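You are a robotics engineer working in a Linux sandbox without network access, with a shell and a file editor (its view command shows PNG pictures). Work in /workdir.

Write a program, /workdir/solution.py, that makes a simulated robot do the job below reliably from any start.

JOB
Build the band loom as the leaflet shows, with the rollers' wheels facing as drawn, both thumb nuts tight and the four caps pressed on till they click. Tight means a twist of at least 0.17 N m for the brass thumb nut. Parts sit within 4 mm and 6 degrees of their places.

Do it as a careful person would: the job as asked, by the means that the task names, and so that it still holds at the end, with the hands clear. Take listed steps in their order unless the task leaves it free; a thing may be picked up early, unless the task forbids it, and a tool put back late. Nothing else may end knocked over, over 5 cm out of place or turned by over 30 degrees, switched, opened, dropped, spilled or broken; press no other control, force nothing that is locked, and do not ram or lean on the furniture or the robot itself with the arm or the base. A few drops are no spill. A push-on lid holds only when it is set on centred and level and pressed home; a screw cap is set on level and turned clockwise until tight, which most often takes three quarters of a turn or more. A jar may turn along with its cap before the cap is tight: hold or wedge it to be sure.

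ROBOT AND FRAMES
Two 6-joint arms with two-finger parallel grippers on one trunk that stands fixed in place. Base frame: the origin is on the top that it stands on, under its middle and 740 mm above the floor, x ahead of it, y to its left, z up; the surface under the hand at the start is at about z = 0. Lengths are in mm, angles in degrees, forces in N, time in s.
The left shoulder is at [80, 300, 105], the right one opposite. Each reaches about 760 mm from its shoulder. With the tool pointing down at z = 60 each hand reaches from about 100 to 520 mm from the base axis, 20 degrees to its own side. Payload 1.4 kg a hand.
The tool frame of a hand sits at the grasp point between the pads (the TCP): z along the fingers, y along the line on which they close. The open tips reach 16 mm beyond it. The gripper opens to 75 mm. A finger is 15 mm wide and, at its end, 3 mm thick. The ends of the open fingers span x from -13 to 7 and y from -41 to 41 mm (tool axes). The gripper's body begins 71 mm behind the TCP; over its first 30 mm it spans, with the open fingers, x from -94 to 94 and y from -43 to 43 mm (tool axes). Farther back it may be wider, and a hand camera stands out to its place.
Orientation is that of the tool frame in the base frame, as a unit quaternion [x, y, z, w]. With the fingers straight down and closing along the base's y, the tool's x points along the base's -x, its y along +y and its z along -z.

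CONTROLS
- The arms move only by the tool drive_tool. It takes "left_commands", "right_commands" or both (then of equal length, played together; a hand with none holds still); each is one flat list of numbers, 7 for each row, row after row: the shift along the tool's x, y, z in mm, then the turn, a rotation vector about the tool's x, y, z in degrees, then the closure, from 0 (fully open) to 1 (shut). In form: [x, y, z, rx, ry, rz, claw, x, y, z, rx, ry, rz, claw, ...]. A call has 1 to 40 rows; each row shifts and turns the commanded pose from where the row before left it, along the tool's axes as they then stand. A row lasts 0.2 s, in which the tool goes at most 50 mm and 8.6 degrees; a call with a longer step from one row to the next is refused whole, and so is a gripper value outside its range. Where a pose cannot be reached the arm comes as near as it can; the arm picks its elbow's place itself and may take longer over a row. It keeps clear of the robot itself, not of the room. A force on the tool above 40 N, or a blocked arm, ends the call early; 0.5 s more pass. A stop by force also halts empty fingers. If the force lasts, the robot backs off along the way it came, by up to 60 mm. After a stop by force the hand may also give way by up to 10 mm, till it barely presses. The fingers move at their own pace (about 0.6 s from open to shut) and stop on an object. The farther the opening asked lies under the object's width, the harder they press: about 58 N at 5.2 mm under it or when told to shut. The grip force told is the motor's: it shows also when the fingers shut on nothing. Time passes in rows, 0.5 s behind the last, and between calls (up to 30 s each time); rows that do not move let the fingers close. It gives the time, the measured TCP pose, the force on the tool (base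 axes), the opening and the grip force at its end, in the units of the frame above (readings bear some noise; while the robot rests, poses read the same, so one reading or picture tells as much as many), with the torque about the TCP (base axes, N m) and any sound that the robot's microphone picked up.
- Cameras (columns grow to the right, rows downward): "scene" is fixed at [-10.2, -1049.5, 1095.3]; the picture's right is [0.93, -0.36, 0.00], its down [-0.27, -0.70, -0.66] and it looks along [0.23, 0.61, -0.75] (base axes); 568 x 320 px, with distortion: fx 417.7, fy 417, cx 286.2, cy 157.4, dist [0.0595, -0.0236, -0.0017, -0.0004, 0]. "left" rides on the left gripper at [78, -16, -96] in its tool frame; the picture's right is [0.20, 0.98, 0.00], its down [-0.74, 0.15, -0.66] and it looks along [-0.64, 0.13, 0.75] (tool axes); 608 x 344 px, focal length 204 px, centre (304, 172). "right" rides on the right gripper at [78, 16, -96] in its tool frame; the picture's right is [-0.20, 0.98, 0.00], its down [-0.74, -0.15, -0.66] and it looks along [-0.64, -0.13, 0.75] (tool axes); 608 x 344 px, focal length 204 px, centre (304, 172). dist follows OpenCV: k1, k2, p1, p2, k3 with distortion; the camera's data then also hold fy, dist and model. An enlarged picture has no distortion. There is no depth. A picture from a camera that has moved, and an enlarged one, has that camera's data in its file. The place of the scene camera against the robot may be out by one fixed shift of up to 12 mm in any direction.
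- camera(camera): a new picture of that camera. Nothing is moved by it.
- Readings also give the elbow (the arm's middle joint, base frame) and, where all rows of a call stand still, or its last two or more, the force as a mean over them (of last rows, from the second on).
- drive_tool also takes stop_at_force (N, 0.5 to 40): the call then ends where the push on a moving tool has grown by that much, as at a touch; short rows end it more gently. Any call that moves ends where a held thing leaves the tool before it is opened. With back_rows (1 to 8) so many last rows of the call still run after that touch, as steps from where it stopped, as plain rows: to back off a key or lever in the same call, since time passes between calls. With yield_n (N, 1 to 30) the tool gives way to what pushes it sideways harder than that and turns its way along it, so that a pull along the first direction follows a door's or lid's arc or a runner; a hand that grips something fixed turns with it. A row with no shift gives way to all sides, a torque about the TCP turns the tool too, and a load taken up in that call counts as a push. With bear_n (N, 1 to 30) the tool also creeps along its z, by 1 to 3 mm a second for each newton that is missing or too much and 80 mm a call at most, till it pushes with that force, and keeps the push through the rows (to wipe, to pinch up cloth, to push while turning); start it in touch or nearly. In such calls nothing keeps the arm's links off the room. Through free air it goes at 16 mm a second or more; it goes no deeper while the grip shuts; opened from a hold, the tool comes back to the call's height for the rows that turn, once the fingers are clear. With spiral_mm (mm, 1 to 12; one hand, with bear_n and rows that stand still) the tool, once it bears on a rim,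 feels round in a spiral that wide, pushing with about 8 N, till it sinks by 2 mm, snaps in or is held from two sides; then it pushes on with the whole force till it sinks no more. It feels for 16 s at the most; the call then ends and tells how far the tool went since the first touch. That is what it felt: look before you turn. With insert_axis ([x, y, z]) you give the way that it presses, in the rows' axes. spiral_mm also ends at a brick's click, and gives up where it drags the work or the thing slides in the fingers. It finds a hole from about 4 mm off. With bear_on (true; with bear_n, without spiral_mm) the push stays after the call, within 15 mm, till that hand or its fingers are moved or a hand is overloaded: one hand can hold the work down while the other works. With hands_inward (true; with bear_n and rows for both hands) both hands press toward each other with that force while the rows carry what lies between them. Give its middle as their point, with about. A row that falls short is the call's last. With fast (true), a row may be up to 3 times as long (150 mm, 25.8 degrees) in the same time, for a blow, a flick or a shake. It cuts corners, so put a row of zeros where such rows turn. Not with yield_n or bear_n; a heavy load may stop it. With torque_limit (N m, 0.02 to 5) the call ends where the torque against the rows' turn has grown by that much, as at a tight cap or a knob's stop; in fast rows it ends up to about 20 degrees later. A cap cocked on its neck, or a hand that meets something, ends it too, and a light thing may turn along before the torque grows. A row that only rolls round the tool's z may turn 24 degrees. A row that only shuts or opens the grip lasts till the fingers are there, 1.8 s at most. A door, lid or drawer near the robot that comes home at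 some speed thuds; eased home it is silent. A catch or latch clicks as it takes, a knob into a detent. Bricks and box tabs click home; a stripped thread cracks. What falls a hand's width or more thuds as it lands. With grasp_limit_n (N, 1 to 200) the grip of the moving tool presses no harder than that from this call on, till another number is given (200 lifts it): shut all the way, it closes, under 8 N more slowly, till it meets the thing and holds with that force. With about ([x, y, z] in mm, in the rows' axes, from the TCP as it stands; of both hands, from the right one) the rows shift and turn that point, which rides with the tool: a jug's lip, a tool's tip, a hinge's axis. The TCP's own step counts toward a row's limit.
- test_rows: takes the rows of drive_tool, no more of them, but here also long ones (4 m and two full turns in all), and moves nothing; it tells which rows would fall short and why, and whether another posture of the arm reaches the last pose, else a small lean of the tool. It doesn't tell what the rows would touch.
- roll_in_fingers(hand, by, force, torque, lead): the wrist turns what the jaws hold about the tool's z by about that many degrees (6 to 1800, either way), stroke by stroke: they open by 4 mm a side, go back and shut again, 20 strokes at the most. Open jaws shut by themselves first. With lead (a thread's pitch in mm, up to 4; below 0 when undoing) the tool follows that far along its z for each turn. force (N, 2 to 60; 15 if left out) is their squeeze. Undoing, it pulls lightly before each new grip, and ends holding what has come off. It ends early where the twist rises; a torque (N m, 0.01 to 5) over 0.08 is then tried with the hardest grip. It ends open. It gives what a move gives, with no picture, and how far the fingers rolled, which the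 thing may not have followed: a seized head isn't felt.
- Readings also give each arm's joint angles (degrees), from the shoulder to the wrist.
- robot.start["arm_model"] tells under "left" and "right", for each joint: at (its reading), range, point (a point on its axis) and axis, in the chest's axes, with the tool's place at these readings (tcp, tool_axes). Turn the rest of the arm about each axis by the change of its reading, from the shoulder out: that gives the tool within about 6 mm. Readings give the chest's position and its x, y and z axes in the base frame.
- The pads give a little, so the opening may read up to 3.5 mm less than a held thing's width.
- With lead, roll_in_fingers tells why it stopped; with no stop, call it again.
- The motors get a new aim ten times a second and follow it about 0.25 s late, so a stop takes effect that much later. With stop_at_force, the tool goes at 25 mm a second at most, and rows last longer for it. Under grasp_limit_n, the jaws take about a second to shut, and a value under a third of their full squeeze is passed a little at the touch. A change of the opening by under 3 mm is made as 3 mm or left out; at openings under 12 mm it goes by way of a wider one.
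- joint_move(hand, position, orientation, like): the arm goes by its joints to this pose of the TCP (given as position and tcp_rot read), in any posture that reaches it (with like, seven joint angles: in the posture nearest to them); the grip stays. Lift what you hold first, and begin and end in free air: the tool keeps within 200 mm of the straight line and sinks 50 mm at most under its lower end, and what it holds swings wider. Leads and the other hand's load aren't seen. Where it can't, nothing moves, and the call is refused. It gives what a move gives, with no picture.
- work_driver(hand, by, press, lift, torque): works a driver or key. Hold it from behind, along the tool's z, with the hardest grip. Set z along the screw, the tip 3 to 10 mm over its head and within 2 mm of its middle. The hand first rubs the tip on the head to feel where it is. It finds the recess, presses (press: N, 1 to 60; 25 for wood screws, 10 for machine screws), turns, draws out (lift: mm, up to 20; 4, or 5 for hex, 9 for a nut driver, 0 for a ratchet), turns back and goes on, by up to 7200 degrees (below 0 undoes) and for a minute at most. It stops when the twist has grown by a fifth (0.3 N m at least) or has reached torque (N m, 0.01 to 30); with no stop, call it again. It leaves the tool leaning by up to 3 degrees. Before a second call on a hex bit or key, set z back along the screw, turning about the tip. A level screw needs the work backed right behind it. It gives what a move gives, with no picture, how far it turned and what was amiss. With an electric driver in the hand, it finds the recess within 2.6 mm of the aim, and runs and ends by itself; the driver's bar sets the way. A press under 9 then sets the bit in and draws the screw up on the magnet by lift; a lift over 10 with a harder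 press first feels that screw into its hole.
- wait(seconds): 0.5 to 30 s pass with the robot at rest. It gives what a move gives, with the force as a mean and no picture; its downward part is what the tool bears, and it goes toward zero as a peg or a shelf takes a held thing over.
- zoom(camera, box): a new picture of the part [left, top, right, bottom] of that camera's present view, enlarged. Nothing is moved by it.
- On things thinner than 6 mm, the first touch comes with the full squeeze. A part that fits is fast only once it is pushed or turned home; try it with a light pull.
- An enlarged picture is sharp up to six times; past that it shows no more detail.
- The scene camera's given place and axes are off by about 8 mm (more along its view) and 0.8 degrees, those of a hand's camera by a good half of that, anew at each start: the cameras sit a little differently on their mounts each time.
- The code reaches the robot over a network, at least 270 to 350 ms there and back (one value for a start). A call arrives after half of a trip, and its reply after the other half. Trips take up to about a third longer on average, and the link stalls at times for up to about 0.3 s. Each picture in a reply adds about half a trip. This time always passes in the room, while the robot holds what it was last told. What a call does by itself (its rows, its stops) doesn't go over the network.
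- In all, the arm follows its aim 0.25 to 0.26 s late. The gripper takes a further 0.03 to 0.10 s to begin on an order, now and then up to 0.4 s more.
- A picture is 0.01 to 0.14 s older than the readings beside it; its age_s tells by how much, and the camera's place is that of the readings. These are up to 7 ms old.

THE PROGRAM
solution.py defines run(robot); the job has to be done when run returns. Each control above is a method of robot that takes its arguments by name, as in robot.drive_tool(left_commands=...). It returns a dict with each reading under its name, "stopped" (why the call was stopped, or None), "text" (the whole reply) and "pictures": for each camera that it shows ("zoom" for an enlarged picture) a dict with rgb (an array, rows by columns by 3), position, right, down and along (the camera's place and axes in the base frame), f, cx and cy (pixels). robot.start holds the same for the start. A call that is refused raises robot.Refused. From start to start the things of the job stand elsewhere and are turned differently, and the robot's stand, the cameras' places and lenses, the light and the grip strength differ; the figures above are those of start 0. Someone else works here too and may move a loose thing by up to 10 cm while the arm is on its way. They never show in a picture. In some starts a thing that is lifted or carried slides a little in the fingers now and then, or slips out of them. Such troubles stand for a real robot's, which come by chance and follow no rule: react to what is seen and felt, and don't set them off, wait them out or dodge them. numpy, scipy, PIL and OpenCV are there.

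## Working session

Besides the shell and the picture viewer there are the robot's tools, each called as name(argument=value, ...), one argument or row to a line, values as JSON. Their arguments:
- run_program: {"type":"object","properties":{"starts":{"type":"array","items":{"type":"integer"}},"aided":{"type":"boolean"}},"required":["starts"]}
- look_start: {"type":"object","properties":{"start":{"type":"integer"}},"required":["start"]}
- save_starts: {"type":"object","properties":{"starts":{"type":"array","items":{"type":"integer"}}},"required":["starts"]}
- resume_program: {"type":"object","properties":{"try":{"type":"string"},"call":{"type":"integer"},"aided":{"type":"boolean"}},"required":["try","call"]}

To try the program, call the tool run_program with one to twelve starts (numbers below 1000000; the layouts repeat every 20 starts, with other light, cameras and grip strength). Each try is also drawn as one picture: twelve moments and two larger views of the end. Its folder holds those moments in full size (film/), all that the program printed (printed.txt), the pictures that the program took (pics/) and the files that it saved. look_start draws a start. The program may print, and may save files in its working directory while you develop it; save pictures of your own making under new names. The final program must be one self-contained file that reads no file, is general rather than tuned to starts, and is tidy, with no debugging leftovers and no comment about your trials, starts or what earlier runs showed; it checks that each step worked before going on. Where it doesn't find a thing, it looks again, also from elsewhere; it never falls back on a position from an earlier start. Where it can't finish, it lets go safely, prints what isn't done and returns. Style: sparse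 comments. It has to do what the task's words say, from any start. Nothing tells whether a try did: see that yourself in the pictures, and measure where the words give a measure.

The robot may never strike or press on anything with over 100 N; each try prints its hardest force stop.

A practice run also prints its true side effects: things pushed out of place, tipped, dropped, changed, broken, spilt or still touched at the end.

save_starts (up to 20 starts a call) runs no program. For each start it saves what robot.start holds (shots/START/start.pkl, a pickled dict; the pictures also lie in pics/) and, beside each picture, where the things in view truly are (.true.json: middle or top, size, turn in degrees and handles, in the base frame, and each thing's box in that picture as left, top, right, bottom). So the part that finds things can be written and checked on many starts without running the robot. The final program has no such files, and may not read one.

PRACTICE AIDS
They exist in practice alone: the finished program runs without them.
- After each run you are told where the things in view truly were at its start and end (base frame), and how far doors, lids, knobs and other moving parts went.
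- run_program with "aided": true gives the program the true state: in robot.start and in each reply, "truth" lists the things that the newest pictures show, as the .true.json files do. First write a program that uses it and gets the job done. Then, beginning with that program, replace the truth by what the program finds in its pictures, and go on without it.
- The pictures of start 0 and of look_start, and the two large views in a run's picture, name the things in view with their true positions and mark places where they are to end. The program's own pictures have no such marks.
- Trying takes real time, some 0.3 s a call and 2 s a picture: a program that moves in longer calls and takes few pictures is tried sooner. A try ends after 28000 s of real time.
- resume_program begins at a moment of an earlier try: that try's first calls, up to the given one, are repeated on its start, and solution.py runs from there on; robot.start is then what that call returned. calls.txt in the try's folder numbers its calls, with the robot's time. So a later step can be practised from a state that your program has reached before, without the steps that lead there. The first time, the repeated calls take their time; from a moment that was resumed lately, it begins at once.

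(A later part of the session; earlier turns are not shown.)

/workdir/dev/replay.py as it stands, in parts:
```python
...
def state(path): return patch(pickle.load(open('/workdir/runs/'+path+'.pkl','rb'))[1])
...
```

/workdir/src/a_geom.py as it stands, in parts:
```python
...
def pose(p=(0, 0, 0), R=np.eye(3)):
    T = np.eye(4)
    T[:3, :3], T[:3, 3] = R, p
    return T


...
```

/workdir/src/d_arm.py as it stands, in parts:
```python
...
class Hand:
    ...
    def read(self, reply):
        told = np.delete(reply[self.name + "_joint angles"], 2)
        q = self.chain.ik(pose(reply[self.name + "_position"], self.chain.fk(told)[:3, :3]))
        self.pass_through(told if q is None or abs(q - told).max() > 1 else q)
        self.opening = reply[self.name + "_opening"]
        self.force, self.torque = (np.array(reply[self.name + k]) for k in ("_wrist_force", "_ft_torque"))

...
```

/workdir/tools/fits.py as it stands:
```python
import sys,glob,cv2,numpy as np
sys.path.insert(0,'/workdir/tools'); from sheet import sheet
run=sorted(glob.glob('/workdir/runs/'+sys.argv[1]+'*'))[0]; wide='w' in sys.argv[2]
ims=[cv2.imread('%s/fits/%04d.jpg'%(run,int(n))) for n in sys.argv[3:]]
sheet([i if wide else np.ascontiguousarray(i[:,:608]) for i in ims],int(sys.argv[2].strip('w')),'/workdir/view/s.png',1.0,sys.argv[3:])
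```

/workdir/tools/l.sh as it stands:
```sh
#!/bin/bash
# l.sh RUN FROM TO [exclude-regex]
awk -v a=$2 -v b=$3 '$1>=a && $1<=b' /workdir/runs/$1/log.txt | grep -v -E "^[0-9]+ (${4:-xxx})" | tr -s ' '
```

run_program(
  starts=[2,12,3,4,7,6,18,0,1,15,17,19],
)

```text
start 2: the program ran to its end; ended at 1786 s after 1185 calls; force stops 0; side effects: none; picture: runs/033_start2/film.png
truly, at the start (base frame, mm): notched loom post middle [269.0, 171.0, 54.0], turned -94.0 degrees; notched loom post middle [334.0, 166.0, 54.0], turned -94.0 degrees; notched loom post middle [263.0, 89.0, 54.0], turned -94.0 degrees; notched loom post middle [328.0, 84.0, 54.0], turned -94.0 degrees; green cloth roller middle [326.0, -438.0, 30.0], turned -90.0 degrees; red warp roller middle [326.0, -510.0, 30.0], turned -90.0 degrees; white warp comb middle [437.0, 69.0, 47.0], turned -94.0 degrees; orange card pack middle [433.0, 153.0, 37.0], turned -94.0 degrees; brown clamp bar middle [600.0, -568.0, 6.0], turned 112.0 degrees; black post cap middle [469.0, -248.0, 10.0], turned 132.0 degrees; black post cap middle [492.0, -338.0, 10.0], turned 32.0 degrees; black post cap middle [451.0, -158.0, 10.0], turned -84.0 degrees; black post cap middle [497.0, -77.0, 10.0], turned 4.0 degrees; brass thumb nut middle [241.0, -610.0, 7.0], turned 29.0 degrees; brass thumb nut middle [199.0, -522.0, 7.0], turned 27.0 degrees; wooden top ring middle [442.0, 330.0, 22.0], turned -90.0 degrees
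truly, at the end (base frame, mm): notched loom post middle [378.0, -57.0, 55.0], turned -90.0 degrees; notched loom post middle [285.0, -57.0, 55.0], turned -90.0 degrees; notched loom post middle [379.0, -327.0, 55.0], turned -90.0 degrees; notched loom post middle [286.0, -327.0, 55.0], turned -90.0 degrees; green cloth roller middle [326.0, -57.0, 67.0], turned -89.0 degrees; red warp roller middle [327.0, -327.0, 67.0], turned -90.0 degrees; white warp comb middle [332.0, -266.0, 48.0], turned -90.0 degrees; orange card pack middle [332.0, -200.0, 38.0], turned -90.0 degrees; brown clamp bar middle [332.0, -126.0, 73.0], turned 90.0 degrees; black post cap middle [379.0, -327.0, 102.0], turned 90.0 degrees; black post cap middle [286.0, -327.0, 102.0], turned -89.0 degrees; black post cap middle [285.0, -57.0, 102.0], turned -90.0 degrees; black post cap middle [378.0, -57.0, 102.0], turned -89.0 degrees; brass thumb nut middle [298.0, -126.0, 85.0], turned -112.0 degrees; brass thumb nut middle [366.0, -126.0, 85.0], turned 149.0 degrees; brass dome nut middle [274.0, 385.0, 17.0], turned 90.0 degrees
truly, parts that move: teal kit box left side turns from 90 (shut) to 0 (open) degrees: 0 at the start, 0 to 0 on the way, 0 at the end
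265 the bar does not go in
The loom is built.

start 12: the program ran to its end; ended at 1678 s after 1090 calls; force stops 0; side effects: none; picture: runs/033_start12/film.png
truly, at the start (base frame, mm): notched loom post middle [239.0, 271.0, 54.0], turned -91.0 degrees; notched loom post middle [304.0, 271.0, 54.0], turned -91.0 degrees; notched loom post middle [238.0, 189.0, 54.0], turned -91.0 degrees; notched loom post middle [303.0, 189.0, 54.0], turned -91.0 degrees; green cloth roller middle [314.0, -339.0, 30.0], turned -87.0 degrees; red warp roller middle [318.0, -410.0, 30.0], turned -87.0 degrees; white warp comb middle [413.0, 180.0, 47.0], turned -91.0 degrees; orange card pack middle [404.0, 265.0, 37.0], turned -91.0 degrees; brown clamp bar middle [605.0, -482.0, 6.0], turned 150.0 degrees; black post cap middle [199.0, -157.0, 10.0], turned -65.0 degrees; black post cap middle [185.0, -87.0, 10.0], turned 118.0 degrees; black post cap middle [216.0, -22.0, 10.0], turned -128.0 degrees; black post cap middle [484.0, -111.0, 10.0], turned -100.0 degrees; brass thumb nut middle [440.0, -48.0, 7.0], turned 172.0 degrees; brass thumb nut middle [457.0, -518.0, 7.0], turned -96.0 degrees; blue parts rack middle [343.0, 229.0, 10.0], turned -91.0 degrees
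truly, at the end (base frame, mm): notched loom post middle [286.0, -221.0, 55.0], turned -91.0 degrees; notched loom post middle [378.0, -222.0, 55.0], turned -91.0 degrees; red warp roller middle [328.0, -221.0, 67.0], turned -91.0 degrees; white warp comb middle [332.0, -161.0, 48.0], turned -91.0 degrees; orange card pack middle [333.0, -94.0, 38.0], turned -91.0 degrees; brown clamp bar middle [335.0, -21.0, 73.0], turned 89.0 degrees; black post cap middle [286.0, -221.0, 102.0], turned 90.0 degrees; black post cap middle [378.0, -222.0, 102.0], turned -91.0 degrees; brass thumb nut middle [368.0, -21.0, 85.0], turned -130.0 degrees; brass thumb nut middle [300.0, -20.0, 85.0], turned -13.0 degrees; brass dome nut middle [274.0, 485.0, 17.0], turned 90.0 degrees; brass dome nut middle [274.0, 430.0, 17.0], turned 90.0 degrees; brass candle cup middle [332.0, 465.0, 25.0], turned -90.0 degrees; brass dome nut middle [274.0, 375.0, 17.0], turned 90.0 degrees; green round bead middle [332.0, 375.0, 17.0], turned -90.0 degrees; grey parts board middle [382.0, 430.0, 9.0], turned -90.0 degrees
truly, parts that move: teal kit box left side turns from 90 (shut) to 0 (open) degrees: 0 at the start, 0 to 0 on the way, 0 at the end; teal kit box left front ear turns from 90 (shut) to 0 (open) degrees: -0 at the start, -0 to -0 on the way, -0 at the end; teal kit box left lid wing turns from 90 (shut) to 0 (open) degrees: 0 at the start, 0 to 0 on the way, 0 at the end
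The loom is built.

start 3: the program ran to its end; ended at 1840 s after 1193 calls; force stops 0; side effects: none; picture: runs/033_start3/film.png
truly, at the start (base frame, mm): notched loom post middle [240.0, 164.0, 54.0], turned -91.0 degrees; notched loom post middle [305.0, 163.0, 54.0], turned -91.0 degrees; notched loom post middle [238.0, 82.0, 54.0], turned -91.0 degrees; notched loom post middle [303.0, 81.0, 54.0], turned -91.0 degrees; green cloth roller middle [326.0, -438.0, 30.0], turned -90.0 degrees; red warp roller middle [326.0, -510.0, 30.0], turned -90.0 degrees; white warp comb middle [413.0, 71.0, 47.0], turned -91.0 degrees; orange card pack middle [405.0, 155.0, 37.0], turned -91.0 degrees; brown clamp bar middle [198.0, -355.0, 6.0], turned -45.0 degrees; black post cap middle [439.0, -13.0, 10.0], turned 0.0 degrees; black post cap middle [430.0, -336.0, 10.0], turned 45.0 degrees; black post cap middle [489.0, -175.0, 10.0], turned 23.0 degrees; black post cap middle [466.0, -275.0, 10.0], turned -61.0 degrees; brass thumb nut middle [345.0, -386.0, 9.0], turned -11.0 degrees; brass thumb nut middle [378.0, -612.0, 7.0], turned -71.0 degrees; wooden top ring middle [442.0, 330.0, 22.0], turned -90.0 degrees
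truly, at the end (base frame, mm): notched loom post middle [377.0, -55.0, 55.0], turned -90.0 degrees; notched loom post middle [286.0, -54.0, 55.0], turned -90.0 degrees; notched loom post middle [377.0, -325.0, 55.0], turned -90.0 degrees; green cloth roller middle [327.0, -55.0, 67.0], turned -90.0 degrees; red warp roller middle [327.0, -324.0, 67.0], turned -90.0 degrees; white warp comb middle [331.0, -264.0, 48.0], turned -90.0 degrees; orange card pack middle [331.0, -198.0, 38.0], turned -90.0 degrees; brown clamp bar middle [331.0, -124.0, 73.0], turned -90.0 degrees; black post cap middle [377.0, -55.0, 102.0], turned 90.0 degrees; black post cap middle [285.0, -54.0, 102.0], turned 90.0 degrees; black post cap middle [377.0, -325.0, 102.0], turned -90.0 degrees; brass thumb nut middle [365.0, -124.0, 85.0], turned 159.0 degrees; brass thumb nut middle [297.0, -124.0, 85.0], turned -162.0 degrees; brass candle cup middle [332.0, 365.0, 25.0], turned -90.0 degrees; candle stand base middle [357.0, 530.0, 62.0], turned -90.0 degrees; blue parts board middle [382.0, -475.0, 16.0], turned -90.0 degrees
truly, parts that move: teal kit box left back ear turns from 90 (shut) to 0 (open) degrees: 0 at the start, 0 to 0 on the way, 0 at the end
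The loom is built.

start 4: the program ran to its end; ended at 1953 s after 1496 calls; force stops 1, the hardest at 40 N; side effects: none; picture: runs/033_start4/film.png
truly, at the start (base frame, mm): notched loom post middle [258.0, 220.0, 54.0], turned -92.0 degrees; notched loom post middle [323.0, 217.0, 54.0], turned -92.0 degrees; notched loom post middle [255.0, 138.0, 54.0], turned -92.0 degrees; notched loom post middle [319.0, 135.0, 54.0], turned -92.0 degrees; green cloth roller middle [326.0, -388.0, 30.0], turned -90.0 degrees; red warp roller middle [326.0, -460.0, 30.0], turned -90.0 degrees; white warp comb middle [429.0, 124.0, 47.0], turned -92.0 degrees; orange card pack middle [423.0, 208.0, 37.0], turned -92.0 degrees; brown clamp bar middle [462.0, -389.0, 14.0], turned -90.0 degrees; black post cap middle [441.0, -221.0, 10.0], turned -40.0 degrees; black post cap middle [515.0, -277.0, 10.0], turned -78.0 degrees; brass thumb nut middle [228.0, -368.0, 9.0], turned 14.0 degrees; brass thumb nut middle [364.0, -538.0, 7.0], turned -86.0 degrees; green round bead middle [332.0, 325.0, 17.0], turned -90.0 degrees; wooden top ring middle [442.0, 380.0, 22.0], turned -90.0 degrees; grey parts board middle [382.0, 380.0, 9.0], turned -90.0 degrees
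truly, at the end (base frame, mm): notched loom post middle [378.0, -6.0, 55.0], turned -90.0 degrees; notched loom post middle [286.0, -276.0, 55.0], turned -90.0 degrees; green cloth roller middle [327.0, -7.0, 67.0], turned -90.0 degrees; red warp roller middle [327.0, -276.0, 67.0], turned -90.0 degrees; white warp comb middle [332.0, -215.0, 48.0], turned -90.0 degrees; orange card pack middle [332.0, -149.0, 38.0], turned 90.0 degrees; brown clamp bar middle [332.0, -75.0, 73.0], turned -90.0 degrees; black post cap middle [286.0, -6.0, 102.0], turned -90.0 degrees; black post cap middle [286.0, -276.0, 102.0], turned -89.0 degrees; black post cap middle [378.0, -6.0, 102.0], turned 92.0 degrees; brass candle cup middle [332.0, 415.0, 25.0], turned -90.0 degrees; blue parts board middle [382.0, -424.0, 16.0], turned -90.0 degrees; candle stand base middle [357.0, 580.0, 62.0], turned -90.0 degrees; grey parts board middle [382.0, 380.0, 9.0], turned -90.0 degrees; wooden top ring middle [442.0, 380.0, 22.0], turned -90.0 degrees; teal kit box left side middle [251.0, -707.0, 2.0], turned to 0.0 degrees (shut 90.0, open 0.0)
truly, parts that move: teal kit box left side turns from 90 (shut) to 0 (open) degrees: 0 at the start, 0 to 0 on the way, 0 at the end; teal kit box left back ear turns from 90 (shut) to 0 (open) degrees: 0 at the start, 0 to 0 on the way, 0 at the end; teal kit box left lid wing turns from 90 (shut) to 0 (open) degrees: 0 at the start, 0 to 0 on the way, 0 at the end
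176 the nut lies otherwise than planned
222 stopped in row 1 (right hand): the force on the tool passed its limit at 40 N (the readings are from after the stop); the commanded pose is now the measured one
The loom is built.

start 7: the program ran to its end; ended at 1734 s after 1230 calls; force stops 0; side effects: none; picture: runs/033_start7/film.png
truly, at the start (base frame, mm): notched loom post middle [189.0, 196.0, 54.0], turned -90.0 degrees; notched loom post middle [254.0, 195.0, 54.0], turned -90.0 degrees; notched loom post middle [189.0, 114.0, 54.0], turned -90.0 degrees; notched loom post middle [254.0, 113.0, 54.0], turned -90.0 degrees; green cloth roller middle [276.0, -388.0, 30.0], turned -90.0 degrees; red warp roller middle [276.0, -460.0, 30.0], turned -90.0 degrees; white warp comb middle [364.0, 106.0, 47.0], turned -90.0 degrees; orange card pack middle [354.0, 190.0, 37.0], turned -90.0 degrees; brown clamp bar middle [411.0, -439.0, 14.0], turned 127.0 degrees; black post cap middle [409.0, -142.0, 10.0], turned 144.0 degrees; black post cap middle [174.0, -91.0, 10.0], turned 75.0 degrees; black post cap middle [435.0, -303.0, 10.0], turned 65.0 degrees; black post cap middle [417.0, -245.0, 10.0], turned -95.0 degrees; brass thumb nut middle [412.0, -543.0, 7.0], turned 161.0 degrees; brass thumb nut middle [150.0, -285.0, 7.0], turned -66.0 degrees; wooden top ring middle [392.0, 380.0, 22.0], turned -90.0 degrees
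truly, at the end (base frame, mm): notched loom post middle [235.0, -6.0, 55.0], turned -90.0 degrees; notched loom post middle [328.0, -6.0, 55.0], turned -90.0 degrees; notched loom post middle [236.0, -276.0, 55.0], turned -90.0 degrees; notched loom post middle [328.0, -276.0, 55.0], turned -90.0 degrees; green cloth roller middle [277.0, -6.0, 67.0], turned -90.0 degrees; red warp roller middle [277.0, -277.0, 67.0], turned -90.0 degrees; white warp comb middle [282.0, -215.0, 48.0], turned -90.0 degrees; orange card pack middle [282.0, -149.0, 38.0], turned -90.0 degrees; brown clamp bar middle [282.0, -75.0, 73.0], turned 90.0 degrees; black post cap middle [235.0, -6.0, 102.0], turned -90.0 degrees; black post cap middle [328.0, -6.0, 102.0], turned 90.0 degrees; black post cap middle [236.0, -276.0, 102.0], turned 90.0 degrees; black post cap middle [328.0, -276.0, 102.0], turned -90.0 degrees; brass thumb nut middle [248.0, -75.0, 85.0], turned 32.0 degrees; brass thumb nut middle [316.0, -75.0, 85.0], turned 90.0 degrees; brass dome nut middle [224.0, 435.0, 17.0], turned 90.0 degrees
1166 the base is not where it was
The loom is built.

start 6: the program ran to its end; ended at 1698 s after 1118 calls; force stops 0; side effects: none; picture: runs/033_start6/film.png
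truly, at the start (base frame, mm): notched loom post middle [247.0, 245.0, 54.0], turned -94.0 degrees; notched loom post middle [312.0, 241.0, 54.0], turned -94.0 degrees; notched loom post middle [242.0, 163.0, 54.0], turned -94.0 degrees; notched loom post middle [307.0, 159.0, 54.0], turned -94.0 degrees; green cloth roller middle [245.0, -327.0, 30.0], turned -89.0 degrees; red warp roller middle [245.0, -399.0, 30.0], turned -89.0 degrees; white warp comb middle [416.0, 145.0, 47.0], turned -94.0 degrees; orange card pack middle [412.0, 229.0, 37.0], turned -94.0 degrees; brown clamp bar middle [467.0, -76.0, 6.0], turned -165.0 degrees; black post cap middle [428.0, 39.0, 10.0], turned -4.0 degrees; black post cap middle [128.0, -100.0, 10.0], turned 36.0 degrees; black post cap middle [444.0, -217.0, 10.0], turned 11.0 degrees; black post cap middle [503.0, -224.0, 10.0], turned 129.0 degrees; brass thumb nut middle [349.0, -532.0, 7.0], turned 84.0 degrees; brass thumb nut middle [425.0, -483.0, 7.0], turned 88.0 degrees; green round bead middle [332.0, 375.0, 17.0], turned -90.0 degrees
truly, at the end (base frame, mm): notched loom post middle [375.0, 44.0, 55.0], turned -89.0 degrees; notched loom post middle [283.0, 43.0, 55.0], turned -89.0 degrees; notched loom post middle [378.0, -226.0, 55.0], turned -89.0 degrees; notched loom post middle [286.0, -227.0, 55.0], turned -89.0 degrees; green cloth roller middle [324.0, 44.0, 67.0], turned -90.0 degrees; red warp roller middle [327.0, -227.0, 67.0], turned -89.0 degrees; white warp comb middle [415.0, 145.0, 47.0], turned -94.0 degrees; orange card pack middle [410.0, 229.0, 37.0], turned -94.0 degrees; brown clamp bar middle [329.0, -25.0, 73.0], turned 91.0 degrees; black post cap middle [428.0, 39.0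, 10.0], turned -4.0 degrees; black post cap middle [375.0, 44.0, 102.0], turned 91.0 degrees; black post cap middle [283.0, 43.0, 102.0], turned 91.0 degrees; black post cap middle [378.0, -226.0, 102.0], turned -90.0 degrees; brass thumb nut middle [295.0, -26.0, 85.0], turned -143.0 degrees; brass thumb nut middle [363.0, -25.0, 85.0], turned -138.0 degrees; brass dome nut middle [274.0, 485.0, 17.0], turned 90.0 degrees
truly, parts that move: teal kit box left lid wing turns from 90 (shut) to 0 (open) degrees: 0 at the start, 0 to 0 on the way, 0 at the end; teal kit box left back ear turns from 90 (shut) to 0 (open) degrees: 0 at the start, 0 to 0 on the way, 0 at the end
878 the cap is not where it was
892 the cap is not where it was
909 the cap is not where it was
926 the cap is not where it was
1098 no cap is within reach
1102 no cap is within reach
1104 no cap is within reach
1106 no cap is within reach
1108 no cap is within reach
1110 no cap is within reach
1112 no cap is within reach
1114 no cap is within reach
Stopped: no cap is within reach
Not done: cap, comb, card pack

start 18: the program ran to its end; ended at 1956 s after 1447 calls; force stops 0; side effects: none; picture: runs/033_start18/film.png
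truly, at the start (base frame, mm): notched loom post middle [256.0, 323.0, 54.0], turned -93.0 degrees; notched loom post middle [321.0, 320.0, 54.0], turned -93.0 degrees; notched loom post middle [252.0, 241.0, 54.0], turned -93.0 degrees; notched loom post middle [317.0, 238.0, 54.0], turned -93.0 degrees; green cloth roller middle [326.0, -288.0, 30.0], turned -90.0 degrees; red warp roller middle [326.0, -360.0, 30.0], turned -90.0 degrees; white warp comb middle [426.0, 226.0, 47.0], turned -93.0 degrees; orange card pack middle [420.0, 310.0, 37.0], turned -93.0 degrees; brown clamp bar middle [462.0, -289.0, 14.0], turned -90.0 degrees; black post cap middle [446.0, 3.0, 10.0], turned 12.0 degrees; black post cap middle [133.0, -98.0, 10.0], turned 117.0 degrees; black post cap middle [462.0, -46.0, 10.0], turned 36.0 degrees; black post cap middle [506.0, -111.0, 10.0], turned -161.0 degrees; brass thumb nut middle [202.0, -311.0, 7.0], turned -108.0 degrees; brass thumb nut middle [481.0, -191.0, 7.0], turned -145.0 degrees; blue parts board middle [382.0, -325.0, 16.0], turned -90.0 degrees
truly, at the end (base frame, mm): notched loom post middle [379.0, 96.0, 55.0], turned -90.0 degrees; notched loom post middle [287.0, 96.0, 55.0], turned -90.0 degrees; notched loom post middle [378.0, -174.0, 55.0], turned -90.0 degrees; notched loom post middle [286.0, -174.0, 55.0], turned -90.0 degrees; green cloth roller middle [329.0, 95.0, 67.0], turned -90.0 degrees; red warp roller middle [328.0, -175.0, 67.0], turned -90.0 degrees; white warp comb middle [333.0, -113.0, 48.0], turned -90.0 degrees; orange card pack middle [333.0, -47.0, 38.0], turned -90.0 degrees; brown clamp bar middle [333.0, 27.0, 73.0], turned -90.0 degrees; black post cap middle [379.0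, 96.0, 102.0], turned -90.0 degrees; black post cap middle [378.0, -174.0, 102.0], turned 89.0 degrees; black post cap middle [287.0, 96.0, 102.0], turned 90.0 degrees; black post cap middle [286.0, -174.0, 102.0], turned -90.0 degrees; brass thumb nut middle [299.0, 27.0, 85.0], turned -64.0 degrees; brass thumb nut middle [367.0, 27.0, 85.0], turned -89.0 degrees; brass dome nut middle [274.0, 480.0, 17.0], turned 90.0 degrees
truly, parts that move: teal kit box left side turns from 90 (shut) to 0 (open) degrees: 0 at the start, 0 to 0 on the way, 0 at the end
The loom is built.

start 0: the program ran to its end; ended at 2357 s after 1621 calls; force stops 0; side effects: none; picture: runs/033_start0/film.png
truly, at the start (base frame, mm): notched loom post middle [272.0, 159.0, 54.0], turned -94.0 degrees; notched loom post middle [337.0, 155.0, 54.0], turned -94.0 degrees; notched loom post middle [267.0, 77.0, 54.0], turned -94.0 degrees; notched loom post middle [332.0, 73.0, 54.0], turned -94.0 degrees; green cloth roller middle [326.0, -438.0, 30.0], turned -90.0 degrees; red warp roller middle [326.0, -510.0, 30.0], turned -90.0 degrees; white warp comb middle [441.0, 59.0, 47.0], turned -94.0 degrees; orange card pack middle [436.0, 144.0, 37.0], turned -94.0 degrees; brown clamp bar middle [267.0, -613.0, 6.0], turned 95.0 degrees; black post cap middle [457.0, -64.0, 10.0], turned 93.0 degrees; black post cap middle [202.0, -182.0, 10.0], turned -66.0 degrees; black post cap middle [468.0, -285.0, 10.0], turned 172.0 degrees; black post cap middle [451.0, -616.0, 10.0], turned -23.0 degrees; brass thumb nut middle [484.0, -528.0, 15.0], turned 149.0 degrees; brass thumb nut middle [551.0, -555.0, 7.0], turned -97.0 degrees; wooden top ring middle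 [442.0, 330.0, 22.0], turned -90.0 degrees
truly, at the end (base frame, mm): notched loom post middle [375.0, -56.0, 55.0], turned -90.0 degrees; notched loom post middle [283.0, -56.0, 55.0], turned -90.0 degrees; notched loom post middle [373.0, -326.0, 55.0], turned -90.0 degrees; notched loom post middle [281.0, -325.0, 55.0], turned -90.0 degrees; green cloth roller middle [324.0, -56.0, 67.0], turned -90.0 degrees; red warp roller middle [322.0, -326.0, 67.0], turned -91.0 degrees; white warp comb middle [441.0, 59.0, 47.0], turned -94.0 degrees; orange card pack middle [436.0, 144.0, 37.0], turned -94.0 degrees; brown clamp bar middle [328.0, -125.0, 73.0], turned 89.0 degrees; black post cap middle [375.0, -56.0, 102.0], turned 89.0 degrees; black post cap middle [283.0, -56.0, 102.0], turned -90.0 degrees; black post cap middle [427.0, -236.0, 10.0], turned 176.0 degrees; black post cap middle [373.0, -326.0, 102.0], turned -90.0 degrees; brass thumb nut middle [362.0, -125.0, 85.0], turned -137.0 degrees; brass thumb nut middle [294.0, -125.0, 85.0], turned 16.0 degrees; brass dome nut middle [274.0, 385.0, 17.0], turned 90.0 degrees
truly, parts that move: teal kit box left side turns from 90 (shut) to 0 (open) degrees: 0 at the start, 0 to 0 on the way, 0 at the end; teal kit box left lid wing turns from 90 (shut) to 0 (open) degrees: 0 at the start, 0 to 0 on the way, 0 at the end
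318 the nut does not go in
500 the nut does not go in
1167 the post does not go in
1508 the cap is not where it was
1603 no cap is within reach
1605 no cap is within reach
1607 no cap is within reach
1609 no cap is within reach
1611 no cap is within reach
1613 no cap is within reach
1615 no cap is within reach
1617 no cap is within reach
Stopped: no cap is within reach
Not done: cap, comb, card pack

start 1: the program ran to its end; ended at 1823 s after 1194 calls; force stops 0; side effects: none; picture: runs/033_start1/film.png
truly, at the start (base frame, mm): notched loom post middle [258.0, 213.0, 54.0], turned -98.0 degrees; notched loom post middle [323.0, 204.0, 54.0], turned -98.0 degrees; notched loom post middle [247.0, 132.0, 54.0], turned -98.0 degrees; notched loom post middle [312.0, 123.0, 54.0], turned -98.0 degrees; green cloth roller middle [326.0, -388.0, 30.0], turned -90.0 degrees; red warp roller middle [326.0, -460.0, 30.0], turned -90.0 degrees; white warp comb middle [420.0, 101.0, 47.0], turned -98.0 degrees; orange card pack middle [421.0, 186.0, 37.0], turned -98.0 degrees; brown clamp bar middle [222.0, -564.0, 6.0], turned -53.0 degrees; black post cap middle [462.0, -101.0, 10.0], turned 37.0 degrees; black post cap middle [184.0, -111.0, 10.0], turned 61.0 degrees; black post cap middle [164.0, -163.0, 10.0], turned -162.0 degrees; black post cap middle [501.0, -155.0, 10.0], turned -128.0 degrees; brass thumb nut middle [490.0, -292.0, 7.0], turned 27.0 degrees; brass thumb nut middle [454.0, -545.0, 7.0], turned -32.0 degrees; green round bead middle [332.0, 325.0, 17.0], turned -90.0 degrees
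truly, at the end (base frame, mm): notched loom post middle [379.0, -2.0, 55.0], turned -90.0 degrees; notched loom post middle [287.0, -2.0, 55.0], turned -90.0 degrees; notched loom post middle [379.0, -272.0, 55.0], turned -90.0 degrees; notched loom post middle [286.0, -272.0, 55.0], turned -90.0 degrees; green cloth roller middle [327.0, -2.0, 67.0], turned -90.0 degrees; red warp roller middle [328.0, -272.0, 67.0], turned -90.0 degrees; white warp comb middle [333.0, -211.0, 48.0], turned -90.0 degrees; orange card pack middle [333.0, -145.0, 38.0], turned -90.0 degrees; brown clamp bar middle [333.0, -71.0, 73.0], turned -90.0 degrees; black post cap middle [379.0, -2.0, 102.0], turned 90.0 degrees; black post cap middle [287.0, -2.0, 102.0], turned 90.0 degrees; black post cap middle [286.0, -272.0, 102.0], turned 90.0 degrees; black post cap middle [379.0, -272.0, 102.0], turned -91.0 degrees; brass thumb nut middle [367.0, -71.0, 85.0], turned -152.0 degrees; brass thumb nut middle [299.0, -71.0, 85.0], turned -133.0 degrees; brass dome nut middle [274.0, 435.0, 17.0], turned 90.0 degrees
truly, parts that move: teal kit box left side turns from 90 (shut) to 0 (open) degrees: 0 at the start, 0 to 0 on the way, 0 at the end; teal kit box left front ear turns from 90 (shut) to 0 (open) degrees: -0 at the start, -0 to -0 on the way, -0 at the end; teal kit box left lid wing turns from 90 (shut) to 0 (open) degrees: 0 at the start, 0 to 0 on the way, 0 at the end
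1130 the base is not where it was
The loom is built.

start 15: the program ran to its end; ended at 1771 s after 1458 calls; force stops 0; side effects: none; picture: runs/033_start15/film.png
truly, at the start (base frame, mm): notched loom post middle [171.0, 205.0, 54.0], turned -90.0 degrees; notched loom post middle [236.0, 205.0, 54.0], turned -90.0 degrees; notched loom post middle [171.0, 123.0, 54.0], turned -90.0 degrees; notched loom post middle [236.0, 123.0, 54.0], turned -90.0 degrees; green cloth roller middle [195.0, -421.0, 30.0], turned -83.0 degrees; white warp comb middle [346.0, 116.0, 47.0], turned -90.0 degrees; orange card pack middle [336.0, 200.0, 37.0], turned -90.0 degrees; brown clamp bar middle [408.0, -175.0, 6.0], turned 2.0 degrees; black post cap middle [133.0, -189.0, 10.0], turned -97.0 degrees; black post cap middle [394.0, -34.0, 10.0], turned -137.0 degrees; black post cap middle [342.0, -96.0, 10.0], turned 106.0 degrees; black post cap middle [87.0, -70.0, 10.0], turned -161.0 degrees; brass thumb nut middle [341.0, -391.0, 15.0], turned -138.0 degrees; brass thumb nut middle [348.0, -228.0, 7.0], turned 121.0 degrees; wooden top ring middle [342.0, 380.0, 22.0], turned -90.0 degrees; loom leaflet middle [541.0, -230.0, 133.0], turned -90.0 degrees
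truly, at the end (base frame, mm): notched loom post middle [185.0, -3.0, 55.0], turned -90.0 degrees; notched loom post middle [278.0, -3.0, 55.0], turned -90.0 degrees; notched loom post middle [186.0, -273.0, 55.0], turned -90.0 degrees; notched loom post middle [278.0, -273.0, 55.0], turned -90.0 degrees; green cloth roller middle [226.0, -3.0, 67.0], turned -90.0 degrees; red warp roller middle [225.0, -272.0, 67.0], turned -90.0 degrees; white warp comb middle [232.0, -212.0, 48.0], turned 90.0 degrees; orange card pack middle [232.0, -146.0, 38.0], turned -90.0 degrees; brown clamp bar middle [232.0, -72.0, 73.0], turned 90.0 degrees; black post cap middle [186.0, -273.0, 102.0], turned -89.0 degrees; black post cap middle [278.0, -3.0, 102.0], turned -90.0 degrees; black post cap middle [278.0, -273.0, 102.0], turned 90.0 degrees; black post cap middle [185.0, -3.0, 102.0], turned -90.0 degrees; brass thumb nut middle [198.0, -72.0, 85.0], turned 98.0 degrees; brass thumb nut middle [266.0, -72.0, 85.0], turned -12.0 degrees; brass candle cup middle [232.0, 415.0, 25.0], turned -90.0 degrees
996 stopped in row 17 (right hand): the arm was blocked (arm near the robot's body); the commanded pose is now the measured one
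1054 no cap is within reach
1112 no cap is within reach
1170 no cap is within reach
1226 no cap is within reach
The loom is built.

start 17: the program ran to its end; ended at 1772 s after 1172 calls; force stops 0; side effects: none; picture: runs/033_start17/film.png
truly, at the start (base frame, mm): notched loom post middle [275.0, 166.0, 54.0], turned -92.0 degrees; notched loom post middle [340.0, 163.0, 54.0], turned -92.0 degrees; notched loom post middle [272.0, 84.0, 54.0], turned -92.0 degrees; notched loom post middle [337.0, 81.0, 54.0], turned -92.0 degrees; green cloth roller middle [307.0, -439.0, 30.0], turned -90.0 degrees; red warp roller middle [308.0, -511.0, 30.0], turned -90.0 degrees; white warp comb middle [446.0, 70.0, 47.0], turned -92.0 degrees; orange card pack middle [440.0, 155.0, 37.0], turned -92.0 degrees; brown clamp bar middle [471.0, -487.0, 14.0], turned 161.0 degrees; black post cap middle [466.0, -171.0, 10.0], turned -174.0 degrees; black post cap middle [497.0, -291.0, 10.0], turned 96.0 degrees; black post cap middle [470.0, -28.0, 10.0], turned -52.0 degrees; brass thumb nut middle [443.0, -254.0, 7.0], turned -21.0 degrees; brass thumb nut middle [255.0, -629.0, 7.0], turned 119.0 degrees; wooden top ring middle [442.0, 330.0, 22.0], turned -90.0 degrees; grey parts board middle [382.0, 330.0, 9.0], turned -90.0 degrees
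truly, at the end (base frame, mm): notched loom post middle [377.0, -56.0, 55.0], turned -90.0 degrees; notched loom post middle [285.0, -56.0, 55.0], turned -90.0 degrees; notched loom post middle [378.0, -326.0, 55.0], turned -90.0 degrees; notched loom post middle [286.0, -326.0, 55.0], turned -90.0 degrees; green cloth roller middle [326.0, -57.0, 67.0], turned -90.0 degrees; red warp roller middle [327.0, -326.0, 67.0], turned -90.0 degrees; white warp comb middle [332.0, -265.0, 48.0], turned -90.0 degrees; orange card pack middle [332.0, -199.0, 38.0], turned -90.0 degrees; brown clamp bar middle [331.0, -126.0, 73.0], turned 90.0 degrees; black post cap middle [378.0, -326.0, 102.0], turned -89.0 degrees; black post cap middle [285.0, -56.0, 102.0], turned -90.0 degrees; black post cap middle [286.0, -326.0, 102.0], turned 90.0 degrees; black post cap middle [377.0, -56.0, 102.0], turned -90.0 degrees; brass thumb nut middle [365.0, -125.0, 85.0], turned -176.0 degrees; brass thumb nut middle [297.0, -125.0, 85.0], turned -123.0 degrees; brass candle cup middle [332.0, 365.0, 25.0], turned -90.0 degrees
truly, parts that move: teal kit box left side turns from 90 (shut) to 0 (open) degrees: 0 at the start, 0 to 0 on the way, 0 at the end; teal kit box left back ear turns from 90 (shut) to 0 (open) degrees: 0 at the start, 0 to 0 on the way, 0 at the end; teal kit box left front ear turns from 90 (shut) to 0 (open) degrees: -0 at the start, -0 to -0 on the way, -0 at the end
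1122 the card pack does not sit right
The loom is built.

start 19: the program ran to its end; ended at 1692 s after 1203 calls; force stops 0; side effects: none; picture: runs/033_start19/film.png
truly, at the start (base frame, mm): notched loom post middle [248.0, 164.0, 54.0], turned -96.0 degrees; notched loom post middle [313.0, 157.0, 54.0], turned -96.0 degrees; notched loom post middle [239.0, 83.0, 54.0], turned -96.0 degrees; notched loom post middle [304.0, 76.0, 54.0], turned -96.0 degrees; green cloth roller middle [244.0, -498.0, 30.0], turned -74.0 degrees; red warp roller middle [264.0, -567.0, 30.0], turned -74.0 degrees; white warp comb middle [413.0, 57.0, 47.0], turned -96.0 degrees; orange card pack middle [412.0, 141.0, 37.0], turned -96.0 degrees; brown clamp bar middle [374.0, -461.0, 14.0], turned -74.0 degrees; black post cap middle [505.0, -62.0, 10.0], turned 107.0 degrees; black post cap middle [500.0, -314.0, 10.0], turned 140.0 degrees; black post cap middle [170.0, -346.0, 10.0], turned -41.0 degrees; black post cap middle [468.0, -175.0, 10.0], turned -3.0 degrees; brass thumb nut middle [448.0, -304.0, 7.0], turned -90.0 degrees; brass thumb nut middle [497.0, -380.0, 7.0], turned -78.0 degrees; wooden top ring middle [442.0, 330.0, 22.0], turned -90.0 degrees
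truly, at the end (base frame, mm): notched loom post middle [377.0, -55.0, 55.0], turned -90.0 degrees; notched loom post middle [285.0, -55.0, 55.0], turned -90.0 degrees; notched loom post middle [378.0, -325.0, 55.0], turned -90.0 degrees; notched loom post middle [286.0, -325.0, 55.0], turned -90.0 degrees; green cloth roller middle [327.0, -55.0, 67.0], turned -90.0 degrees; red warp roller middle [326.0, -324.0, 67.0], turned -90.0 degrees; white warp comb middle [332.0, -264.0, 48.0], turned -90.0 degrees; orange card pack middle [331.0, -197.0, 38.0], turned -90.0 degrees; brown clamp bar middle [331.0, -124.0, 73.0], turned -90.0 degrees; black post cap middle [377.0, -55.0, 102.0], turned 91.0 degrees; black post cap middle [378.0, -325.0, 102.0], turned 90.0 degrees; black post cap middle [286.0, -325.0, 102.0], turned -90.0 degrees; black post cap middle [285.0, -55.0, 102.0], turned 90.0 degrees; brass thumb nut middle [365.0, -124.0, 85.0], turned -127.0 degrees; brass thumb nut middle [297.0, -124.0, 85.0], turned -54.0 degrees; blue parts board middle [307.0, -515.0, 16.0], turned -74.0 degrees
The loom is built.
```

```bash
cd /workdir; grep -E "detect cap|room" runs/033_start6/log.txt | cut -c1-260 | head -12; tools/l.sh 033_start6 860 1104 "sight|  sink|off|steer|load|  press|sunk" | cut -c1-200 | head -60
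```

```text
87 detect cap [(0.84, array([ 445., -217.,    9.])), (0.79, array([ 131., -104.,    8.])), (0.78, array([ 502., -223.,   10.])), (0.76, array([426.,  37.,  10.])), (0.37, array([ 674., -197.,    9.])), (0.34, array([308., 199.,  17.]))]
486 room [ 445.2  -217.48    9.09] -1.97 []
511 room [ 131.5  -104.14    8.07] 0.0 []
511 room [ 501.68 -222.83   10.39] -0.87 []
511 room [426.46  36.96   9.63] -0.66 []
888 detect cap [(0.79, array([426.,  42.,  11.])), (0.49, array([666.,  54.,   9.]))]
905 detect cap [(0.83, array([427.,  40.,   9.])), (0.38, array([619.,  30.,  10.])), (0.37, array([611.,  77.,  12.])), (0.31, array([312., 208.,  18.]))]
922 detect cap [(0.85, array([426.,  42.,  10.])), (0.37, array([ 445., -196.,   17.])), (0.33, array([570.,  96.,  11.])), (0.31, array([421., 123.,  18.]))]
939 detect cap [(0.49, array([426.,  41.,  16.]))]
872 fitted red roller 0.8 147 [135.23 -0.59 65.57 -1.42 0. 0.1 ]
872 DONE red roller
872 plan cap [426. 37. 10.] ('left', 'final', 2.1, 16, 22)
878 part cap 0.0 0 0.0 [-0. -0. 0. 0. 0. 0.]
878 TROUBLE the cap is not where it was
888 detect cap [(0.79, array([426., 42., 11.])), (0.49, array([666., 54., 9.]))]
888 plan cap [426. 42. 11.] ('left', 'final', 2.5, 16, 22)
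892 part cap 0.0 0 0.08 [-0. -0. 0. 0. 0. 0.]
892 TROUBLE the cap is not where it was
905 detect cap [(0.83, array([427., 40., 9.])), (0.38, array([619., 30., 10.])), (0.37, array([611., 77., 12.])), (0.31, array([312., 208., 18.]))]
905 plan cap [427. 40. 9.] ('left', 'final', 2.4, 16, 22)
909 part cap 0.0 0 0.0 [-0. 0. 0. 0. 0. 0.]
909 TROUBLE the cap is not where it was
922 detect cap [(0.85, array([426., 42., 10.])), (0.37, array([ 445., -196., 17.])), (0.33, array([570., 96., 11.])), (0.31, array([421., 123., 18.]))]
922 plan cap [426. 42. 10.] ('left', 'final', 2.5, 16, 22)
926 part cap 0.0 0 0.0 [-0. -0. 0. 0. 0. 0.]
926 TROUBLE the cap is not where it was
939 detect cap [(0.49, array([426., 41., 16.]))]
939 plan cap [426. 41. 16.] None
965 plan cap [ 131. -104. 8.] ('left', 'final', 3.2, 16, 22)
969 part cap 1.0 78 0.96 [-0.44 1.09 -0.57 -0.04 -0.77 -0.51]
973 part cap 0.96 95 0.94 [-0.13 0.53 0.2 0.14 -0.19 0.02]
980 shut 21.8 [ 0.68 -0.64 1.59 0.1 0.04 -0.08]
1008 fitted cap 1.0 61 [-135.03 46.41 99.81 -0.91 0.13 -179.6 ]
1008 DONE cap
1008 plan cap [426. 41. 16.] None
1008 plan cap [ 445. -217. 9.] ('right', 'final', -0.2, 8, 22)
1014 part cap 0.95 21 0.5 [-0.7 -1.02 -0.04 0.01 -0.01 0.22]
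1018 part cap 1.0 20 0.48 [ 0.59 0.67 0.46 -0.04 -0.01 0.26]
1025 shut 21.8 [ 0.78 0.37 1.21 -0.18 0.1 0.11]
1053 fitted cap 1.0 61 [-135.07 -45.81 99.1 -1.48 -0.41 179.81]
1053 DONE cap
1053 plan cap [426. 41. 16.] None
1053 plan cap [ 502. -223. 10.] ('right', 'final', 2.9, 8, 22)
1057 part cap 0.96 112 0.98 [-3.57 -2.9 -0.67 1.12 -0.32 1.64]
1061 part cap 0.97 80 0.88 [ 0.01 -0.26 -1.17 -0.08 -0.44 -0.09]
1068 shut 21.8 [-0.26 0.15 0.87 -0.03 -0.04 0.19]
1098 fitted cap 1.0 61 [135.37 45.58 98.81 -0.01 1.11 -0.35]
1098 DONE cap
1098 plan cap [426. 41. 16.] None
1098 TROUBLE no cap is within reach
1102 plan cap [426. 41. 16.] None
1102 TROUBLE no cap is within reach
1104 plan cap [426. 41. 16.] None
1104 TROUBLE no cap is within reach
```

View /workdir/runs/033_start6/film.png

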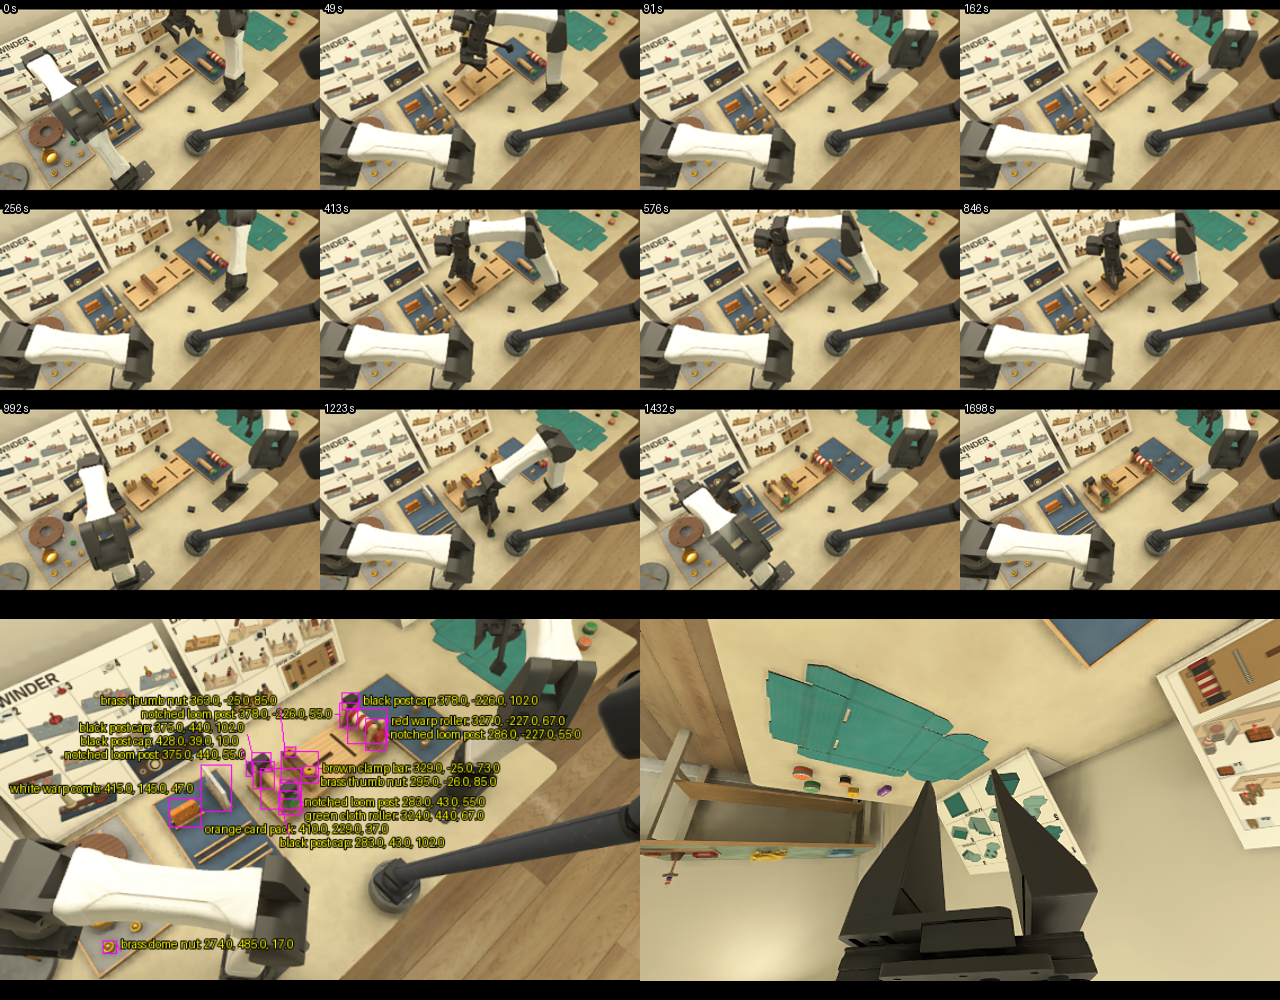

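```bash
cd /workdir && python3 tools/fits.py 033_start6 1w 878 1014; grep -E "detect cap|room" runs/033_start0/log.txt | cut -c1-260 | head -12; tools/l.sh 033_start0 1330 1605 "sight|  sink|off|steer|load|  press|sunk" | cut -c1-200 | head -40
```

```text
78 detect cap [(0.88, array([ 225., -178.,   10.])), (0.81, array([477., -55.,   9.])), (0.74, array([ 492., -274.,    8.])), (0.73, array([ 486., -609.,    9.])), (0.38, array([  88., -382.,   10.])), (0.32, array([129., 126.,  11.]))]
905 room [ 224.86 -177.81    9.6 ] -1.25 []
905 room [476.57 -54.62   8.71] -1.25 []
905 room [ 491.51 -274.44    7.66] -1.0 []
905 room [ 486.45 -608.73    9.17] -2.06 []
1521 detect cap [(0.81, array([ 450., -224.,   11.])), (0.46, array([270., -43.,  11.])), (0.37, array([388., -42.,  35.])), (0.32, array([ 687., -298.,    9.])), (0.31, array([296.,  71.,  26.])), (0.31, array([ 686., -470.,    8.]))]
1352 fitted red roller 0.82 145 [134.64 -0.52 65.46 -1.31 0. -0.35]
1352 DONE red roller
1352 plan cap [477. -55. 9.] ('right', 'final', 2.6, 23, 22)
1356 part cap 0.99 117 0.84 [-0.28 -2.65 0.59 0.77 1.14 -0.03]
1360 part cap 1.0 118 0.81 [ 0.1 -0.41 0.14 0.09 0.28 -0.08]
1367 shut 21.6 [ 0.62 0.16 0.04 -0.1 -0.05 0.1 ]
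1403 fitted cap 1.0 96 [-134.56 45.89 100.55 -1.1 0.96 179.86]
1403 DONE cap
1430 plan cap [ 225. -178. 10.] ('left', 'final', 3.5, 16, 22)
1436 part cap 0.97 115 0.91 [ 0.4 -2.43 -1.03 0.62 -0.92 -0.5 ]
1440 part cap 1.0 79 0.79 [-0.64 1.83 -0.23 -0.26 -1.39 0.27]
1447 shut 21.6 [-0.15 -0.21 -0.34 0.14 0. -0.05]
1502 fitted cap 1.0 60 [-134.94 -45.9 98.9 -0.77 0.49 -179.7 ]
1502 DONE cap
1502 plan cap [ 492. -274. 8.] ('right', 'final', -3.0, 16, 32)
1508 part cap 0.24 145 -0.06 [ 13.16 -3.2 3.37 12.95 -19.75 0.12]
1508 part cap 0.63 94 0.76 [ 32.17 -21.44 3.2 -5.49 -6.14 -5.25]
1508 TROUBLE the cap is not where it was
1521 detect cap [(0.81, array([ 450., -224., 11.])), (0.46, array([270., -43., 11.])), (0.37, array([388., -42., 35.])), (0.32, array([ 687., -298., 9.])), (0.31, array([296., 71., 26.])), (0.31, arra
1521 plan cap [ 450. -224. 11.] None
1531 plan cap [ 486. -609. 9.] ('right', array([210., -20.]), -10.2, 24, 22)
1535 part cap 0.95 118 0.83 [ 2.18 1.33 2.26 -0.42 -0.99 1.29]
1539 part cap 1.0 88 0.81 [-0.04 0.34 -0.04 0.14 -0.35 -0.6 ]
1546 shut 21.6 [ 0.24 0.26 -0.1 0.11 -0.04 -0.08]
1557 down -1.84
1562 part cap 0.95 117 0.89 [ 1.46 2.43 -0.66 -0.14 -0.02 0.19]
1562 plan cap [206. -21. 9.] ('right', 'final', -2.8, 16, 32)
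1566 part cap 1.0 85 0.99 [-2.3 0.86 -1.59 0.12 0.13 -0.22]
1570 part cap 1.0 85 0.87 [-0.62 -0.8 -0.12 0.22 0.07 -0.07]
1577 shut 31.0 [-0.79 -1. -0.55 0.26 -0.27 -0.06]
1603 fitted cap 1.0 85 [134.87 45.78 99.5 -0.41 0.16 179.97]
1603 DONE cap
1603 plan cap [ 450. -224. 11.] None
1603 TROUBLE no cap is within reach
1605 plan cap [ 450. -224. 11.] None
1605 TROUBLE no cap is within reach
```

View /workdir/view/s.png

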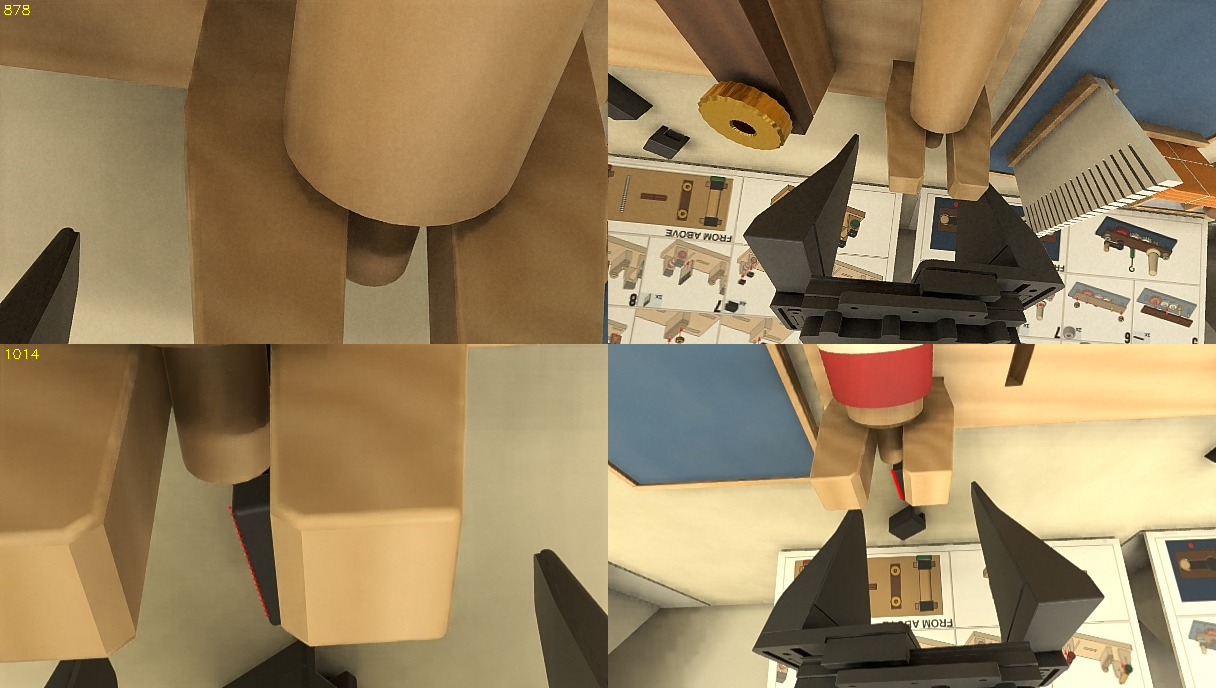

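```bash
cd /workdir && python3 - <<'EOF'
exec(open('/workdir/dev/replay.py').read())
w=state('033_start0/c1603')
for p in w.parts:
    if p.kind is CAP and p.goal is None: print(p.pose.round(2))
EOF
grep -E "detect cap|room" runs/033_start15/log.txt | cut -c1-300 | head -12; tools/l.sh 033_start15 985 1300 "sight|  sink|off|steer|load|  press|sunk|detect" | cut -c1-200 | head -50
```

```text
[[   1.     -0.01   -0.05  449.78]
 [  -0.05   -0.     -1.   -224.28]
 [   0.01    1.     -0.     11.13]
 [   0.      0.      0.      1.  ]]
81 detect cap [(0.9, array([ 129., -189.,    9.])), (0.86, array([336., -94.,   9.])), (0.82, array([ 83., -69.,  10.])), (0.75, array([387., -33.,  10.])), (0.42, array([ 243., -417.,   19.])), (0.38, array([ 205., -736.,   10.]))]
462 room [ 129.07 -188.71    9.38] -5.14 []
462 room [335.97 -94.47   9.21] -0.56 []
464 room [ 82.56 -68.63  10.06] -0.56 []
464 room [387.09 -33.16   9.83] 0.0 []
990 plan cap [ 129. -189. 9.] ('right', 'final', -8.4, 16, 32)
996 TROUBLE stopped in row 17 (right hand): the arm was blocked (arm near the robot's body); the commanded pose is now the measured one
1054 plan cap [ 129. -189. 9.] None
1054 TROUBLE no cap is within reach
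1112 plan cap [ 129. -189. 9.] None
1112 TROUBLE no cap is within reach
1170 plan cap [ 129. -189. 9.] None
1170 TROUBLE no cap is within reach
1226 plan cap [ 129. -189. 9.] None
1226 TROUBLE no cap is within reach
1272 plan cap [ 129. -189. 9.] ('right', array([ 350., -120.]), -11.9, 8, 32)
```

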